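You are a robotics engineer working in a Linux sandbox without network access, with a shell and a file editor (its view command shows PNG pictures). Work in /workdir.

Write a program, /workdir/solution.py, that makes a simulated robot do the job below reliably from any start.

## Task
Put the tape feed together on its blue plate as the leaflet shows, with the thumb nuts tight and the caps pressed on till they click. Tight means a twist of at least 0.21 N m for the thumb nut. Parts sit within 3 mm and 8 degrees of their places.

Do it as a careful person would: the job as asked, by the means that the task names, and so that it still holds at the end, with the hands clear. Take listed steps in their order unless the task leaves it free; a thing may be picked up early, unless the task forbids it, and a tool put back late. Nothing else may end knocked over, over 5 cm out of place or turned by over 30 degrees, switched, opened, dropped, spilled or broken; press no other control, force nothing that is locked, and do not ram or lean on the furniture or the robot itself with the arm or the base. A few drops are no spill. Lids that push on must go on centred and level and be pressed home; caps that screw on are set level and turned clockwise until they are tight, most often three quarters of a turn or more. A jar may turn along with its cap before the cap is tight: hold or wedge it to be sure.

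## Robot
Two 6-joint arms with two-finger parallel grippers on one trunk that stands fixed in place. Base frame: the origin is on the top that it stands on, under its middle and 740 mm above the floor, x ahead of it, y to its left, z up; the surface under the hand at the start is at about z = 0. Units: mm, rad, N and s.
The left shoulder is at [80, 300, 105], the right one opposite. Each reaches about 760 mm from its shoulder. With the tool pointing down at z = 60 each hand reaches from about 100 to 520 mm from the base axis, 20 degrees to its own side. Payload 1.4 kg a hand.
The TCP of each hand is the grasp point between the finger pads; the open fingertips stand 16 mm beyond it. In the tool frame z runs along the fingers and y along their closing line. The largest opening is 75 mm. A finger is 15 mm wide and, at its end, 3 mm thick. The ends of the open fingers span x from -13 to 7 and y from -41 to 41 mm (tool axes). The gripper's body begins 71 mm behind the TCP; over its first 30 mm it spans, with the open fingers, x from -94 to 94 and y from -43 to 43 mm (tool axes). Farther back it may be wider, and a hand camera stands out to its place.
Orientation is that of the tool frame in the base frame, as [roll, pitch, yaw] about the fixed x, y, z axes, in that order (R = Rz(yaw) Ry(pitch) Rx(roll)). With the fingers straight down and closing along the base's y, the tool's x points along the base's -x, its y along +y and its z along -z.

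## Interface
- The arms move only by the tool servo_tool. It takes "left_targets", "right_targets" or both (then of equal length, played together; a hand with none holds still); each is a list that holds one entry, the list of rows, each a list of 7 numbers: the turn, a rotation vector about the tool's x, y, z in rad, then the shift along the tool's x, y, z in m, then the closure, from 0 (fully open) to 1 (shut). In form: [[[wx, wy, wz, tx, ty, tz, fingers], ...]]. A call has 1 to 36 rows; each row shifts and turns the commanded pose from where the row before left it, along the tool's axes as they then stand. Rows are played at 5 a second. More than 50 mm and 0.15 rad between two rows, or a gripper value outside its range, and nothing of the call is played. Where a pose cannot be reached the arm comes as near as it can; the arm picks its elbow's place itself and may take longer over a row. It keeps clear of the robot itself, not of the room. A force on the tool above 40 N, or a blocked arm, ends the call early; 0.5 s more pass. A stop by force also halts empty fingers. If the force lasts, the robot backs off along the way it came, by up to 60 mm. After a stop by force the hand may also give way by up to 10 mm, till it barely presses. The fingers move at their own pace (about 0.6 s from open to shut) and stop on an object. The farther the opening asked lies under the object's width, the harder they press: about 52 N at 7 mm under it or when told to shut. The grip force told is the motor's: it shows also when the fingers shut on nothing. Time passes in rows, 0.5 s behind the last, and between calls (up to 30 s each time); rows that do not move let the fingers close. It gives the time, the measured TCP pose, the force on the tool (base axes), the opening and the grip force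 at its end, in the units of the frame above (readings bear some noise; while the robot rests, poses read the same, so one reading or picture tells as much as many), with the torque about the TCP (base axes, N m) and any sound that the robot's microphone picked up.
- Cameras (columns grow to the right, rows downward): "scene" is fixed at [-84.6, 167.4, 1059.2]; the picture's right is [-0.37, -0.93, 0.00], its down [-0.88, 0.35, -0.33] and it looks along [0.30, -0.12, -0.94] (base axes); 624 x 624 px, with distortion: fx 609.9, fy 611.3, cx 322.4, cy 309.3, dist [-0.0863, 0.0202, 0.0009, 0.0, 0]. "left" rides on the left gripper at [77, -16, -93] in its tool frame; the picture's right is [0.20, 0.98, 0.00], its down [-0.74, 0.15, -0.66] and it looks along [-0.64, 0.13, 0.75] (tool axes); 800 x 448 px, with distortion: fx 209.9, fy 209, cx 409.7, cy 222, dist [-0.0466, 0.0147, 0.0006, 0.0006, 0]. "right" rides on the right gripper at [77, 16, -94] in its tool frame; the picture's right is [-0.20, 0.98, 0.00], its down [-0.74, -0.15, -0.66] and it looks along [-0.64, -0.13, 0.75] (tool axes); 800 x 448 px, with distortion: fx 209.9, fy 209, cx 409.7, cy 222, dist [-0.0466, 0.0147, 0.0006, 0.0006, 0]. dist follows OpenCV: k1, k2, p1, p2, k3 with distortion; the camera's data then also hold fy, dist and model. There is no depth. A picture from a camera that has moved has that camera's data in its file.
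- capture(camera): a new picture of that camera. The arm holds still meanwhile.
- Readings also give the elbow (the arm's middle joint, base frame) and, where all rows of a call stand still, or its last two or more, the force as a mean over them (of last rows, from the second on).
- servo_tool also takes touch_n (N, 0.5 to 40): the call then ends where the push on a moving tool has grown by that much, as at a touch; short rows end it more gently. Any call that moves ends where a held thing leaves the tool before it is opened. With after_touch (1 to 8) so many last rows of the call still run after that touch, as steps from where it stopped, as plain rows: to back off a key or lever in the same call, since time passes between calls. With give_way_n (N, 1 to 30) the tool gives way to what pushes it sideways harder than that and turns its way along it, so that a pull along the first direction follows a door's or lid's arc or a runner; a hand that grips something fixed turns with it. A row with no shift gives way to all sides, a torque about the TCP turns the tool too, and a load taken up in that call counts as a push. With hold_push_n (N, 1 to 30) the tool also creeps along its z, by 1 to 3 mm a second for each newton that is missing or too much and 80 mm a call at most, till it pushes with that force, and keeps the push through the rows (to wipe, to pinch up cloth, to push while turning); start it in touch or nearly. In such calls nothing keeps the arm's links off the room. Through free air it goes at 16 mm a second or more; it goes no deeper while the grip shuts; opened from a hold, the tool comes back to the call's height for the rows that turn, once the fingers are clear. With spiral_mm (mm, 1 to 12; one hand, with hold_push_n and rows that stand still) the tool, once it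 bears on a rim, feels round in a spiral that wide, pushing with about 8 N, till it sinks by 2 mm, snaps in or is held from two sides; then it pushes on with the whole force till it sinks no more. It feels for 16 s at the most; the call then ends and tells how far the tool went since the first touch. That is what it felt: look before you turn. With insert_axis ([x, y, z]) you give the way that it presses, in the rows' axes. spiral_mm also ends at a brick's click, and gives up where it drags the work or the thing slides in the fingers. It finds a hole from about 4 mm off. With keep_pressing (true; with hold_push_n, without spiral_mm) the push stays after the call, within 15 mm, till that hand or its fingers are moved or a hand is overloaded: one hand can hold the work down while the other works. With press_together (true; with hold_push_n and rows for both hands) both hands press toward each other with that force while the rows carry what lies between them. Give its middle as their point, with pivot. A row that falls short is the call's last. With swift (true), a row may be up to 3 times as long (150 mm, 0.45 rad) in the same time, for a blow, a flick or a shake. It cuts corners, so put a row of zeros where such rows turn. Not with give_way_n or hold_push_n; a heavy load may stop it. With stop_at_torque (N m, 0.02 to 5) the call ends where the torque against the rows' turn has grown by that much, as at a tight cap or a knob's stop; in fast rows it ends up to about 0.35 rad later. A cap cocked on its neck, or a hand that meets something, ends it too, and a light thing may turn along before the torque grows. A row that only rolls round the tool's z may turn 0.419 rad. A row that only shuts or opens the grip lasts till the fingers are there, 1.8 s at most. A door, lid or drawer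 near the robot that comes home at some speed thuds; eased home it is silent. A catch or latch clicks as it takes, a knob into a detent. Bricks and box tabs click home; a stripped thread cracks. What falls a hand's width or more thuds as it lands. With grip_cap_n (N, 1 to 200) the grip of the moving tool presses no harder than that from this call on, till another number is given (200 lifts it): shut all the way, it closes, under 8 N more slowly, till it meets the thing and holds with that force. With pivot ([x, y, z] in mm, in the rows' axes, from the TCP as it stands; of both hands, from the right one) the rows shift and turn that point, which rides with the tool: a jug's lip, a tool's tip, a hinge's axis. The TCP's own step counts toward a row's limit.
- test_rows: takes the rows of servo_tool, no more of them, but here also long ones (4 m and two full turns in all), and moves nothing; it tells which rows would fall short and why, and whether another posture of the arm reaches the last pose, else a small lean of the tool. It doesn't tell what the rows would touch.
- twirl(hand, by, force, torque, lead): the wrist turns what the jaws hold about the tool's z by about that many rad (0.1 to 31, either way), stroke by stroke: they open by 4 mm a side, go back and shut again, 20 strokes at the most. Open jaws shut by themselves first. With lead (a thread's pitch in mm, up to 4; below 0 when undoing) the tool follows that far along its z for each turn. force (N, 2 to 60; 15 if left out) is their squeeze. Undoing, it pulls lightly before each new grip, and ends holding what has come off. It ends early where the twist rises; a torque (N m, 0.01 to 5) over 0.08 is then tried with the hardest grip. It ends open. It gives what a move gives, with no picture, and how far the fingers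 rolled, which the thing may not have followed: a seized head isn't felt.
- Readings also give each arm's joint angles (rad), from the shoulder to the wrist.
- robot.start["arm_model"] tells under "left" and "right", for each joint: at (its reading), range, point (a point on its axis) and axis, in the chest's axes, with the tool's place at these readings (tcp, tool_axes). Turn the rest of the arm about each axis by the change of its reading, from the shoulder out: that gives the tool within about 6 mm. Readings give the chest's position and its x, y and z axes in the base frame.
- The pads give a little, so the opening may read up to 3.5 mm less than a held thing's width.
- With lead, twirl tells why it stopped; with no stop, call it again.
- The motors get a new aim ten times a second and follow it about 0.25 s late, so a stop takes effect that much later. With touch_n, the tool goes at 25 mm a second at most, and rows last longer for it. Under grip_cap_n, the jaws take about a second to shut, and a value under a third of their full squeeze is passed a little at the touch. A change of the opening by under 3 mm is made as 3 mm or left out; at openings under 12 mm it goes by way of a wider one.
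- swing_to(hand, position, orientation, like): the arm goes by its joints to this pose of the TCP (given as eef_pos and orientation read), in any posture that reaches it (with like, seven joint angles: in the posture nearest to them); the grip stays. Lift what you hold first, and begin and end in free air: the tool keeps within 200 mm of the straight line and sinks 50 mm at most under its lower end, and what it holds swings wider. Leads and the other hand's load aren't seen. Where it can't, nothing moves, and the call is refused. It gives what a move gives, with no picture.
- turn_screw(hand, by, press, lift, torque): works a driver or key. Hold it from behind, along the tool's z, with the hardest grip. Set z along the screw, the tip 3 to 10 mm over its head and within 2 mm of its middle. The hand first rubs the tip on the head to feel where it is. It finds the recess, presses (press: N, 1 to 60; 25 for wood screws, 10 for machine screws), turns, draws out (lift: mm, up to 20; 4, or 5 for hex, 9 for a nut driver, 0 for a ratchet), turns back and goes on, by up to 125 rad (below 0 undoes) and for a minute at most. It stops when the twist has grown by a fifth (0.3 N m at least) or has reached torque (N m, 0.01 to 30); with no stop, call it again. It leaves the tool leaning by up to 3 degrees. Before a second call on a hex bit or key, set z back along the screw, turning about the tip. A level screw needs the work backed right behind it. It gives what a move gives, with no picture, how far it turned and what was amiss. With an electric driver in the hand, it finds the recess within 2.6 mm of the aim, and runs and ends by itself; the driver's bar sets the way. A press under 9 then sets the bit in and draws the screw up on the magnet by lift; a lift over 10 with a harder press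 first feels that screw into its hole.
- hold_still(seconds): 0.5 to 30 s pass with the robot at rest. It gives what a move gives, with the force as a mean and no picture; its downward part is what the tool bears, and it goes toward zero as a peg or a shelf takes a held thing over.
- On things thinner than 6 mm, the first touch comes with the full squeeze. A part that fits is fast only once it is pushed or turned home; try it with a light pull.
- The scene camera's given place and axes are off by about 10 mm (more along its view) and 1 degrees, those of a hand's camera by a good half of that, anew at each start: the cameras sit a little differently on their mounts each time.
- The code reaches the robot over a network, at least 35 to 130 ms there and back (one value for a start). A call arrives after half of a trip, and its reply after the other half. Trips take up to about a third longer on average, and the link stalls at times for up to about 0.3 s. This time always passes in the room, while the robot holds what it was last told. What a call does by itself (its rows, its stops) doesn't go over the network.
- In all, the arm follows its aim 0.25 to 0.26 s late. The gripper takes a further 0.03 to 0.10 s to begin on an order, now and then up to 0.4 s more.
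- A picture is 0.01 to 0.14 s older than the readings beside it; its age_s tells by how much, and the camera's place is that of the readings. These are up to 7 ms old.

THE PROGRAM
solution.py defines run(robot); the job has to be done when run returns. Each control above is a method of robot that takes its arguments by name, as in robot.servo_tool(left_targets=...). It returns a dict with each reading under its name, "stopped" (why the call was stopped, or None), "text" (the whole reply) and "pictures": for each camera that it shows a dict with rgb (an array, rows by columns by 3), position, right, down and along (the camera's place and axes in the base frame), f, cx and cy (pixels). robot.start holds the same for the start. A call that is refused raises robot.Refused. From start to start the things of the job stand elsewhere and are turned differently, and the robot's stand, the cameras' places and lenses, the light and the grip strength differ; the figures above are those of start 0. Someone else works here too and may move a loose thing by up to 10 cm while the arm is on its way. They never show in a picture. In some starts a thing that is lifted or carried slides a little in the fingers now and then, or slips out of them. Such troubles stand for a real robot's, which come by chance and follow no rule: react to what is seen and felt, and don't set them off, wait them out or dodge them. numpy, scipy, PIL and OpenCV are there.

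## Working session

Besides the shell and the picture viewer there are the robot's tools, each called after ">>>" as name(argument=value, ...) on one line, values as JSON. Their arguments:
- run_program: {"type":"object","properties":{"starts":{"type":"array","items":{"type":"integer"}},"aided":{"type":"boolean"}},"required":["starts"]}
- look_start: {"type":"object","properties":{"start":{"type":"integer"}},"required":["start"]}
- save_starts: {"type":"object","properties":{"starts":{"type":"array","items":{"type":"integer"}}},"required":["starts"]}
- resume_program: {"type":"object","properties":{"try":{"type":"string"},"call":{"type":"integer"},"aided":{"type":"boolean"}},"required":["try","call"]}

Start 0 reads:
time_s: 0.0
left_eef_pos: [399.9, 296.4, 130.1]
left_orientation: [-3.133, 0.009, -3.135]
left_force: [0.2, -1.3, -1.1]
left_wrist_torque: [0.02, 0.01, 0.0]
left_opening: 75.0
left_gripper_force: 0.1
left_joint angles: [0.005, 0.435, 0.0, 1.272, 1.426, 1.562, 0.012]
left_elbow: [191.0, 299.0, 345.2]
right_eef_pos: [399.6, -296.9, 130.4]
right_orientation: [3.135, 0.007, 3.133]
right_force: [-0.4, -0.1, -0.1]
right_wrist_torque: [0.01, -0.01, -0.01]
right_opening: 75.0
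right_gripper_force: 0.0
right_joint angles: [0.003, 0.435, 0.0, 1.271, 1.429, 1.564, 0.012]
right_elbow: [191.1, -299.0, 344.1]
chest position: [-0.1, 0.0, 105.0]
chest axes: [[1.0, 0.0, 0.0], [0.0, 1.0, 0.0], [0.0, 0.0, 1.0]]
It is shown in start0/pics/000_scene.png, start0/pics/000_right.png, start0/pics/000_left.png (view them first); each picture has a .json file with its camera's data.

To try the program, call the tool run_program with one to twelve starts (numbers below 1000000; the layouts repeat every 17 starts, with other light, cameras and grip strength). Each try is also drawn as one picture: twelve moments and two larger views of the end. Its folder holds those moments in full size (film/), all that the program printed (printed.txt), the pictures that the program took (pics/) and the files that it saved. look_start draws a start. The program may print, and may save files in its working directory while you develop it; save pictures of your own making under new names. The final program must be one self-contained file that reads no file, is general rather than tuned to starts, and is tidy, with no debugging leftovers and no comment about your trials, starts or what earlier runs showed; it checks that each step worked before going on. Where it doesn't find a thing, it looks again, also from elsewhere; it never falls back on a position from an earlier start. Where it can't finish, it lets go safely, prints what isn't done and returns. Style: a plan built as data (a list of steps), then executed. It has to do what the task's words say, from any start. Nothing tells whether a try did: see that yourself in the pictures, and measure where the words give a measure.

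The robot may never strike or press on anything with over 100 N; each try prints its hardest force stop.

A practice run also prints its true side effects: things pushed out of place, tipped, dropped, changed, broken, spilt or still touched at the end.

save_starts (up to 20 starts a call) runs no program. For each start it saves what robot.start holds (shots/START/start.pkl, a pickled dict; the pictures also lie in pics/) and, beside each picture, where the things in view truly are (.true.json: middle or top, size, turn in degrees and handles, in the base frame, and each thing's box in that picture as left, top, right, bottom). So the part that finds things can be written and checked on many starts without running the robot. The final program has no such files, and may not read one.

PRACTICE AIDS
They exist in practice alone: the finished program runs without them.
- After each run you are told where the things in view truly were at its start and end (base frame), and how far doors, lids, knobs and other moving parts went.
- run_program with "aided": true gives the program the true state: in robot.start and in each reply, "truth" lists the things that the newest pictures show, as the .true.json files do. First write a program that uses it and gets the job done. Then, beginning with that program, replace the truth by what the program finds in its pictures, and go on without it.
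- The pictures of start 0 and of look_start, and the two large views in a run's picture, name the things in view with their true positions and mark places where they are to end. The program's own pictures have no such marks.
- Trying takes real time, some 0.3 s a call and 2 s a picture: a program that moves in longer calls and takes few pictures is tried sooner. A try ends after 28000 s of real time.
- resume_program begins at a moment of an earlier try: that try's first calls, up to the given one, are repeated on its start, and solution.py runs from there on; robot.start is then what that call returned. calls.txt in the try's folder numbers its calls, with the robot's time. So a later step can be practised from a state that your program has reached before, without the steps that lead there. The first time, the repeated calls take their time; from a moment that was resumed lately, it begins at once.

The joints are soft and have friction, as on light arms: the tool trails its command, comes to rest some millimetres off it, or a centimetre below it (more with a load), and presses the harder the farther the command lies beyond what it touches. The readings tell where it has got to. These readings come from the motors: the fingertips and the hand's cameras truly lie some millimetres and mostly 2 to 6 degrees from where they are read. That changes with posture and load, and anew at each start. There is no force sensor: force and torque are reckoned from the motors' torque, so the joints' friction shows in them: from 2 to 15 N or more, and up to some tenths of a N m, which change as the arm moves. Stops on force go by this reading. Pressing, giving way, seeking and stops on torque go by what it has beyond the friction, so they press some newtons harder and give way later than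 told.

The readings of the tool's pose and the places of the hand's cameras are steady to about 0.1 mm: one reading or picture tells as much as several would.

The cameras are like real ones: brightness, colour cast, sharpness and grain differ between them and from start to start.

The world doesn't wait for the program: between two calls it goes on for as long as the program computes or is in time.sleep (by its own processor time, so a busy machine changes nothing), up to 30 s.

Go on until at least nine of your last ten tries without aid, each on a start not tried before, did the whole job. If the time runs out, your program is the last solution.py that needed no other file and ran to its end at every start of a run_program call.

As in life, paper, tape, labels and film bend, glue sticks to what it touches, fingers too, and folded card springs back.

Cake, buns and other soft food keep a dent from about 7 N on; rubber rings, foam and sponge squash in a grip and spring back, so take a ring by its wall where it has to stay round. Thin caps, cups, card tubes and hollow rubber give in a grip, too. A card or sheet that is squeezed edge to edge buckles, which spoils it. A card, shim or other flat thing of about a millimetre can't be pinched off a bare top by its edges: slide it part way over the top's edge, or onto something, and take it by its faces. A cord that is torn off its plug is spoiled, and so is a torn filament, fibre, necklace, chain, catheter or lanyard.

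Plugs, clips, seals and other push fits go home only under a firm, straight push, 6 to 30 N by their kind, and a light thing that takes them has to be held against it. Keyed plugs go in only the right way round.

```bash
cd /workdir; ls -laR . | head -100; nproc; free -g; python3 -c "import numpy, scipy, cv2, PIL; print(numpy.__version__, scipy.__version__, cv2.__version__, PIL.__version__)"; python3 --version
```

```text
.:
total 16
drwxr-xr-x  4 agent agent 4096 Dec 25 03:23 .
drwxr-xr-x 22 root  root  4096 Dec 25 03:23 ..
drwxr-xr-x  2 agent agent 4096 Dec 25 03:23 pics
drwxr-xr-x  3 agent agent 4096 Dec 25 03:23 start0

./pics:
total 8
drwxr-xr-x 2 agent agent 4096 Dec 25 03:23 .
drwxr-xr-x 4 agent agent 4096 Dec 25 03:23 ..

./start0:
total 12
drwxr-xr-x 3 agent agent 4096 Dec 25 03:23 .
drwxr-xr-x 4 agent agent 4096 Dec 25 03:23 ..
drwxr-xr-x 2 agent agent 4096 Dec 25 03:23 pics

./start0/pics:
total 1588
drwxr-xr-x 2 agent agent   4096 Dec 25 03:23 .
drwxr-xr-x 3 agent agent   4096 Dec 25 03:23 ..
-rw-r--r-- 1 agent agent    273 Jan  1  1970 000_left.json
-rw-r--r-- 1 agent agent 507366 Jan  1  1970 000_left.png
-rw-r--r-- 1 agent agent    275 Jan  1  1970 000_right.json
-rw-r--r-- 1 agent agent 506123 Jan  1  1970 000_right.png
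-rw-r--r-- 1 agent agent    272 Jan  1  1970 000_scene.json
-rw-r--r-- 1 agent agent 587804 Jan  1  1970 000_scene.png
2
               total        used        free      shared  buff/cache   available
Mem:               3           0           3           0           0           3
Swap:              0           0           0
2.3.5 1.16.1 4.12.0 12.3.0
Python 3.13.15
```

View /workdir/start0/pics/000_scene.png

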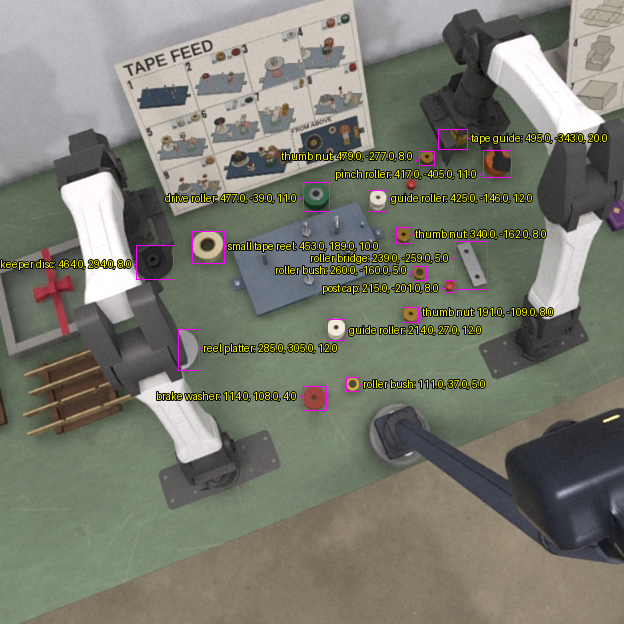

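View /workdir/start0/pics/000_right.png

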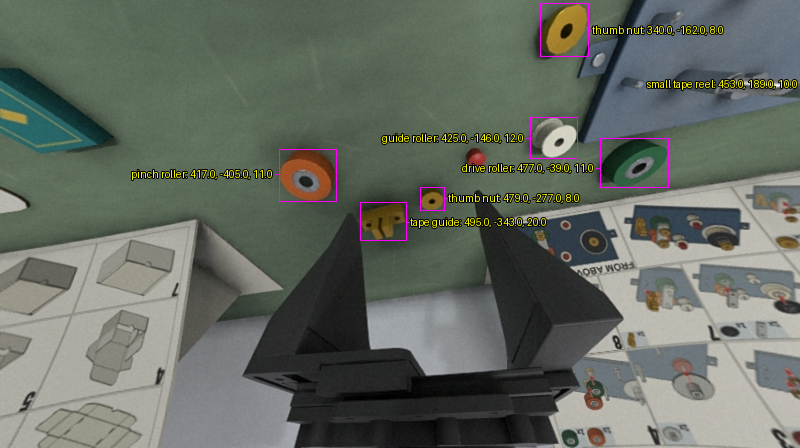

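View /workdir/start0/pics/000_left.png

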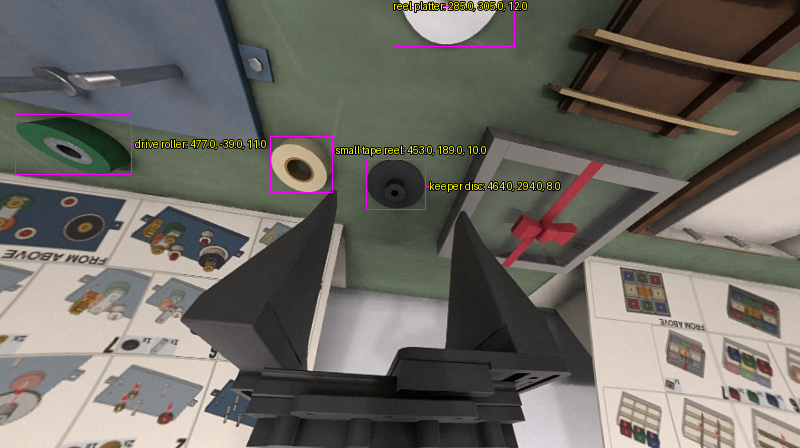

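>>> save_starts(starts=[0,1,2,3,4,5,6,7,8,9,10,11,12,13,14,15,16])

```text
shots/0: start.pkl, pics/000_scene.true.json, pics/000_right.true.json, pics/000_left.true.json
shots/1: start.pkl, pics/000_scene.true.json, pics/000_right.true.json, pics/000_left.true.json
shots/2: start.pkl, pics/000_scene.true.json, pics/000_right.true.json, pics/000_left.true.json
shots/3: start.pkl, pics/000_scene.true.json, pics/000_right.true.json, pics/000_left.true.json
shots/4: start.pkl, pics/000_scene.true.json, pics/000_right.true.json, pics/000_left.true.json
shots/5: start.pkl, pics/000_scene.true.json, pics/000_right.true.json, pics/000_left.true.json
shots/6: start.pkl, pics/000_scene.true.json, pics/000_right.true.json, pics/000_left.true.json
shots/7: start.pkl, pics/000_scene.true.json, pics/000_right.true.json, pics/000_left.true.json
shots/8: start.pkl, pics/000_scene.true.json, pics/000_right.true.json, pics/000_left.true.json
shots/9: start.pkl, pics/000_scene.true.json, pics/000_right.true.json, pics/000_left.true.json
shots/10: start.pkl, pics/000_scene.true.json, pics/000_right.true.json, pics/000_left.true.json
shots/11: start.pkl, pics/000_scene.true.json, pics/000_right.true.json, pics/000_left.true.json
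shots/12: start.pkl, pics/000_scene.true.json, pics/000_right.true.json, pics/000_left.true.json
shots/13: start.pkl, pics/000_scene.true.json, pics/000_right.true.json, pics/000_left.true.json
shots/14: start.pkl, pics/000_scene.true.json, pics/000_right.true.json, pics/000_left.true.json
shots/15: start.pkl, pics/000_scene.true.json, pics/000_right.true.json, pics/000_left.true.json
shots/16: start.pkl, pics/000_scene.true.json, pics/000_right.true.json, pics/000_left.true.json
```

```bash
cd /workdir; cat start0/pics/*.json
```

```text
{"position": [321.7, 281.0, 223.2], "right": [-0.2103, 0.9776, -0.0095], "down": [0.7324, 0.1639, 0.6608], "along": [0.6476, 0.132, -0.7504], "f": 209.9, "cx": 409.7, "cy": 222.0, "fy": 209.0, "dist": [-0.0466, 0.0147, 0.0006, 0.0006, 0], "model": "radial", "age_s": 0.017}{"position": [321.7, -280.6, 223.7], "right": [0.2106, 0.9775, 0.0091], "down": [0.7338, -0.1642, 0.6593], "along": [0.6459, -0.1321, -0.7518], "f": 209.9, "cx": 409.7, "cy": 222.0, "fy": 209.0, "dist": [-0.0466, 0.0147, 0.0006, 0.0006, 0], "model": "radial", "age_s": 0.019}{"position": [-84.6, 167.4, 1059.2], "right": [-0.3692, -0.9293, 0.0], "down": [-0.8779, 0.3488, -0.3281], "along": [0.3049, -0.1211, -0.9446], "f": 609.9, "cx": 322.4, "cy": 309.3, "fy": 611.3, "dist": [-0.0863, 0.0202, 0.0009, 0.0, 0], "model": "radial", "age_s": 0.093}
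```

```bash
cd /workdir; ls -la shots/0 shots/0/pics; cat shots/0/pics/000_scene.true.json; echo; python3 -c "
import pickle
s=pickle.load(open('shots/0/start.pkl','rb'))
for k,v in s.items():
    if k=='pictures':
        for c,p in v.items(): print(c,{a:(b if a!='rgb' else b.shape) for a,b in p.items()})
    else: print(k,v)
"
```

```text
shots/0:
total 3260
drwxr-xr-x  3 agent agent    4096 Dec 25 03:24 .
drwxr-xr-x 19 agent agent    4096 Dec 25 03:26 ..
drwxr-xr-x  2 agent agent    4096 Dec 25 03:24 pics
-rw-r--r--  1 agent agent 3323503 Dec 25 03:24 start.pkl

shots/0/pics:
total 1636
drwxr-xr-x 2 agent agent   4096 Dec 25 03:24 .
drwxr-xr-x 3 agent agent   4096 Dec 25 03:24 ..
-rw-r--r-- 1 agent agent    273 Jan  1  1970 000_left.json
-rw-r--r-- 1 agent agent 521820 Jan  1  1970 000_left.png
-rw-r--r-- 1 agent agent   2332 Jan  1  1970 000_left.true.json
-rw-r--r-- 1 agent agent    275 Jan  1  1970 000_right.json
-rw-r--r-- 1 agent agent 521783 Jan  1  1970 000_right.png
-rw-r--r-- 1 agent agent   2417 Jan  1  1970 000_right.true.json
-rw-r--r-- 1 agent agent    272 Jan  1  1970 000_scene.json
-rw-r--r-- 1 agent agent 592249 Jan  1  1970 000_scene.png
-rw-r--r-- 1 agent agent   2682 Jan  1  1970 000_scene.true.json
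{"time_s": 0.0, "things": [{"name": "brake washer", "centre": [114.0, 108.0, 4.0], "size": [40.0, 40.0, 8.0], "yaw": 109.0, "tilt": 0, "foot_top_z": [0.0, 8.0], "box": [303, 386, 326, 410]}, {"name": "reel platter", "centre": [285.0, 305.0, 12.0], "size": [78.0, 78.0, 23.0], "yaw": 174.0, "tilt": 0, "foot_top_z": [0.0, 23.0], "box": [178, 329, 199, 370]}, {"name": "small tape reel", "centre": [453.0, 189.0, 10.0], "size": [58.0, 58.0, 19.0], "yaw": 50.0, "tilt": 0, "foot_top_z": [0.0, 19.0], "box": [192, 231, 224, 263]}, {"name": "keeper disc", "centre": [464.0, 294.0, 8.0], "size": [70.0, 70.0, 16.0], "yaw": -148.0, "tilt": 0, "foot_top_z": [0.0, 16.0], "box": [136, 245, 173, 279]}, {"name": "roller bush", "centre": [260.0, -160.0, 5.0], "size": [24.0, 24.0, 10.0], "yaw": 135.0, "tilt": 0, "foot_top_z": [0.0, 10.0], "box": [413, 266, 426, 280]}, {"name": "roller bush", "centre": [111.0, 37.0, 5.0], "size": [24.0, 24.0, 10.0], "yaw": -130.0, "tilt": 0, "foot_top_z": [0.0, 10.0], "box": [346, 377, 359, 391]}, {"name": "drive roller", "centre": [477.0, -39.0, 11.0], "size": [51.0, 51.0, 22.0], "yaw": -42.0, "tilt": 0, "foot_top_z": [0.0, 22.0], "box": [303, 182, 329, 211]}, {"name": "pinch roller", "centre": [417.0, -405.0, 11.0], "size": [51.0, 51.0, 22.0], "yaw": -48.0, "tilt": 0, "foot_top_z": [0.0, 22.0], "box": [483, 150, 511, 177]}, {"name": "roller bridge", "centre": [239.0, -259.0, 5.0], "size": [26.0, 88.0, 10.0], "yaw": -94.0, "tilt": 0, "foot_top_z": [0.0, 10.0], "box": [455, 241, 487, 289]}, {"name": "guide roller", "centre": [214.0, 27.0, 12.0], "size": [32.0, 32.0, 24.0], "yaw": 155.0, "tilt": 0, "foot_top_z": [0.0, 24.0], "box": [327, 319, 345, 340]}, {"name": "guide roller", "centre": [425.0, -146.0, 12.0], "size": [32.0, 32.0, 24.0], "yaw": 112.0, "tilt":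 0, "foot_top_z": [0.0, 24.0], "box": [369, 190, 387, 211]}, {"name": "tape guide", "centre": [495.0, -343.0, 20.0], "size": [18.0, 56.0, 40.0], "yaw": -175.0, "tilt": 0, "foot_top_z": [0.0, 40.0], "box": [438, 129, 467, 149]}, {"name": "thumb nut", "centre": [340.0, -162.0, 8.0], "size": [28.0, 28.0, 15.0], "yaw": 16.0, "tilt": 0, "foot_top_z": [0.0, 15.0], "box": [396, 227, 411, 243]}, {"name": "thumb nut", "centre": [479.0, -277.0, 8.0], "size": [28.0, 28.0, 15.0], "yaw": -10.0, "tilt": 0, "foot_top_z": [0.0, 15.0], "box": [419, 151, 434, 165]}, {"name": "thumb nut", "centre": [191.0, -109.0, 8.0], "size": [28.0, 28.0, 15.0], "yaw": 74.0, "tilt": 0, "foot_top_z": [0.0, 15.0], "box": [403, 307, 418, 322]}, {"name": "post cap", "centre": [215.0, -201.0, 8.0], "size": [18.0, 18.0, 16.0], "yaw": -176.0, "tilt": 0, "foot_top_z": [0.0, 16.0], "box": [445, 280, 455, 292]}]}
stopped None
text time_s: 0.0
left_eef_pos: [399.9, 296.4, 130.1]
left_orientation: [-3.133, 0.009, -3.135]
left_force: [0.2, -1.3, -1.1]
left_wrist_torque: [0.02, 0.01, 0.0]
left_opening: 75.0
left_gripper_force: 0.1
left_joint angles: [0.005, 0.435, 0.0, 1.272, 1.426, 1.562, 0.012]
left_elbow: [191.0, 299.0, 345.2]
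right_eef_pos: [399.6, -296.9, 130.4]
right_orientation: [3.135, 0.007, 3.133]
right_force: [-0.4, -0.1, -0.1]
right_wrist_torque: [0.01, -0.01, -0.01]
right_opening: 75.0
right_gripper_force: 0.0
right_joint angles: [0.003, 0.435, 0.0, 1.271, 1.429, 1.564, 0.012]
right_elbow: [191.1, -299.0, 344.1]
chest position: [-0.1, 0.0, 105.0]
chest axes: [[1.0, 0.0, 0.0], [0.0, 1.0, 0.0], [0.0, 0.0, 1.0]]
time_s 0.0
left_eef_pos [399.9, 296.4, 130.1]
left_orientation [-3.133, 0.009, -3.135]
left_force [0.2, -1.3, -1.1]
left_wrist_torque [0.02, 0.01, 0.0]
left_opening 75.0
left_gripper_force 0.1
left_joint angles [0.005, 0.435, 0.0, 1.272, 1.426, 1.562, 0.012]
left_elbow [191.0, 299.0, 345.2]
right_eef_pos [399.6, -296.9, 130.4]
right_orientation [3.135, 0.007, 3.133]
right_force [-0.4, -0.1, -0.1]
right_wrist_torque [0.01, -0.01, -0.01]
right_opening 75.0
right_gripper_force 0.0
right_joint angles [0.003, 0.435, 0.0, 1.271, 1.429, 1.564, 0.012]
right_elbow [191.1, -299.0, 344.1]
chest position [-0.1, 0.0, 105.0]
chest axes [[1.0, 0.0, 0.0], [0.0, 1.0, 0.0], [0.0, 0.0, 1.0]]
scene {'position': array([ -84.6,  167.4, 1059.2]), 'right': array([-0.3692, -0.9293,  0.    ]), 'down': array([-0.8779,  0.3488, -0.3281]), 'along': array([ 0.3049, -0.1211, -0.9446]), 'f': 609.9, 'cx': 322.4, 'cy': 309.3, 'fy': 611.3, 'dist': array([-0.0863,  0.0202,  0.0009,  0.    ,  0.    ]), 'model': 'radial', 'age_s': 0.093, 'rgb': (624, 624, 3)}
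right {'position': array([ 321.7, -280.6,  223.7]), 'right': array([0.2106, 0.9775, 0.0091]), 'down': array([ 0.7338, -0.1642,  0.6593]), 'along': array([ 0.6459, -0.1321, -0.7518]), 'f': 209.9, 'cx': 409.7, 'cy': 222.0, 'fy': 209.0, 'dist': array([-0.0466,  0.0147,  0.0006,  0.0006,  0.    ]), 'model': 'radial', 'age_s': 0.019, 'rgb': (448, 800, 3)}
left {'position': array([321.7, 281. , 223.2]), 'right': array([-0.2103,  0.9776, -0.0095]), 'down': array([0.7324, 0.1639, 0.6608]), 'along': array([ 0.6476,  0.132 , -0.7504]), 'f': 209.9, 'cx': 409.7, 'cy': 222.0, 'fy': 209.0, 'dist': array([-0.0466,  0.0147,  0.0006,  0.0006,  0.    ]), 'model': 'radial', 'age_s': 0.017, 'rgb': (448, 800, 3)}
arm_model {'left': {'at': [0.00454, 0.43424, 0.0, 1.27235, 1.42681, 1.5619, 0.01204], 'range': [[-2.58309, 3.01942], [-1.53589, 2.05949], [0.0, 0.0], [0.03491, 3.05433], [-1.53589, 1.53589], [0.03491, 3.10669], [-2.05949, 2.05949]], 'point': [[60.0, 300.0, -40.9], [80.0, 299.9, 0.0], [80.0, 299.9, 0.0], [191.1, 299.4, 239.5], [441.9, 298.2, 265.8], [482.0, 298.1, 192.2], [442.8, 297.9, 156.6]], 'axis': [[0.0, 0.0, -1.0], [0.0046, 1.0, 0.0], [0.0, 0.0, 0.0], [0.0046, 1.0, 0.0], [0.0046, 1.0, 0.0], [1.0, -0.0046, 0.0084], [-0.0083, 0.009, 0.9999]], 'slides': [False, False, False, False, False, False, False], 'tcp': [399.9, 296.4, 25.2], 'tool_axes': [[-0.9999, -0.0075, -0.0083], [-0.0074, 0.9999, -0.009], [0.0083, -0.009, -0.9999]]}, 'right': {'at': [0.00401, 0.43511, 0.0, 1.27043, 1.42977, 1.56347, 0.01204], 'range': [[-2.58309, 3.01942], [-1.53589, 2.05949], [0.0, 0.0], [0.03491, 3.05433], [-1.53589, 1.53589], [0.03491, 3.10669], [-2.05949, 2.05949]], 'point': [[60.0, -300.0, -40.9], [80.0, -299.9, 0.0], [80.0, -299.9, 0.0], [191.3, -299.4, 239.4], [442.1, -298.4, 266.0], [482.1, -298.3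, 192.2], [442.8, -298.2, 156.7]], 'axis': [[0.0, 0.0, 1.0], [-0.0041, 1.0, 0.0], [0.0, 0.0, 0.0], [-0.0041, 1.0, 0.0], [-0.0041, 1.0, 0.0], [-1.0, -0.0041, -0.0062], [0.0062, 0.0073, -1.0]], 'slides': [False, False, False, False, False, False, False], 'tcp': [399.6, -296.9, 25.4], 'tool_axes': [[-1.0, 0.008, -0.0061], [0.008, 0.9999, 0.0074], [0.0062, 0.0073, -1.0]]}}
```

>>> look_start(start=1)

```text
time_s: 0.0
left_eef_pos: [399.6, 296.6, 116.9]
left_orientation: [-3.134, 0.009, -3.134]
left_force: [-1.0, 0.0, -0.2]
left_wrist_torque: [-0.03, 0.03, 0.01]
left_opening: 75.0
left_gripper_force: 0.1
left_joint angles: [0.005, 0.429, 0.0, 1.333, 1.372, 1.564, 0.012]
left_elbow: [190.0, 299.0, 344.9]
right_eef_pos: [397.8, -296.4, 131.8]
right_orientation: [3.133, 0.001, 3.133]
right_force: [-0.6, -0.7, 0.1]
right_wrist_torque: [0.01, 0.01, 0.01]
right_opening: 75.0
right_gripper_force: 0.1
right_joint angles: [0.005, 0.433, 0.0, 1.271, 1.438, 1.562, 0.012]
right_elbow: [191.0, -299.0, 344.9]
chest position: [0.1, -0.0, 105.1]
chest axes: [[1.0, 0.0, 0.0], [0.0, 1.0, 0.0], [0.0, 0.0, 1.0]]
pictures: runs/002_start1/pics/000_scene.png, runs/002_start1/pics/000_right.png, runs/002_start1/pics/000_left.png
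```

```bash
cd /workdir; mkdir -p v; python3 -c "
import pickle, numpy as np, cv2
from PIL import Image
ims=[]
for i in range(17):
    s=pickle.load(open(f'shots/{i}/start.pkl','rb'))
    ims.append(s['pictures']['scene']['rgb'])
    print(i, ims[-1].shape, s['pictures']['left']['rgb'].shape, s['pictures']['scene']['position'], s['pictures']['scene']['f'], s['pictures']['left']['f'])
for k in range(0,17,6):
    g=ims[k:k+6]
    H=max(a.shape[0] for a in g); W=max(a.shape[1] for a in g)
    M=np.zeros((2*H,3*W,3),np.uint8)
    for j,a in enumerate(g): M[(j//3)*H:(j//3)*H+a.shape[0],(j%3)*W:(j%3)*W+a.shape[1]]=a
    Image.fromarray(M).save(f'v/m{k}.png')
a=ims[0][0:230,100:390]
Image.fromarray(cv2.resize(a,None,fx=5,fy=5,interpolation=cv2.INTER_CUBIC)).save('v/leaf.png')
"
```

```text
0 (624, 624, 3) (448, 800, 3) [ -84.6  167.4 1059.2] 609.9 209.9
1 (624, 624, 3) (448, 800, 3) [  63.    83.8 1161.6] 654.4 209.9
2 (624, 624, 3) (448, 800, 3) [-356.3  497.2  676.9] 664.0 209.9
3 (624, 624, 3) (448, 800, 3) [  27.7   56.6 1057.3] 618.5 209.9
4 (624, 624, 3) (448, 800, 3) [  26.1  184.5 1097.2] 514.1 209.9
5 (624, 624, 3) (448, 800, 3) [ -24.2  -53.  1036.7] 533.6 209.9
6 (624, 624, 3) (448, 800, 3) [  31.    42.2 1050.6] 687.3 209.9
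7 (624, 624, 3) (448, 800, 3) [  95.1  -20.6 1077.3] 587.5 209.9
8 (624, 624, 3) (448, 800, 3) [-151.   -28.6 1035.4] 659.5 209.9
9 (624, 624, 3) (448, 800, 3) [-122.4  -31.  1394.4] 772.3 209.9
10 (624, 624, 3) (448, 800, 3) [ -53.   -19.8 1013.4] 582.1 209.9
11 (624, 624, 3) (448, 800, 3) [  55.3   19.2 1087.3] 593.8 209.9
12 (624, 624, 3) (448, 800, 3) [  64.3   63.4 1056. ] 608.0 209.9
13 (624, 624, 3) (448, 800, 3) [ -26.9   23.  1067.9] 704.7 209.9
14 (624, 624, 3) (448, 800, 3) [  16.    63.9 1117. ] 621.4 209.9
15 (624, 624, 3) (448, 800, 3) [  18.    30.7 1061.4] 573.0 209.9
16 (624, 624, 3) (448, 800, 3) [ 128.5  -35.8 1039.7] 549.2 209.9
```

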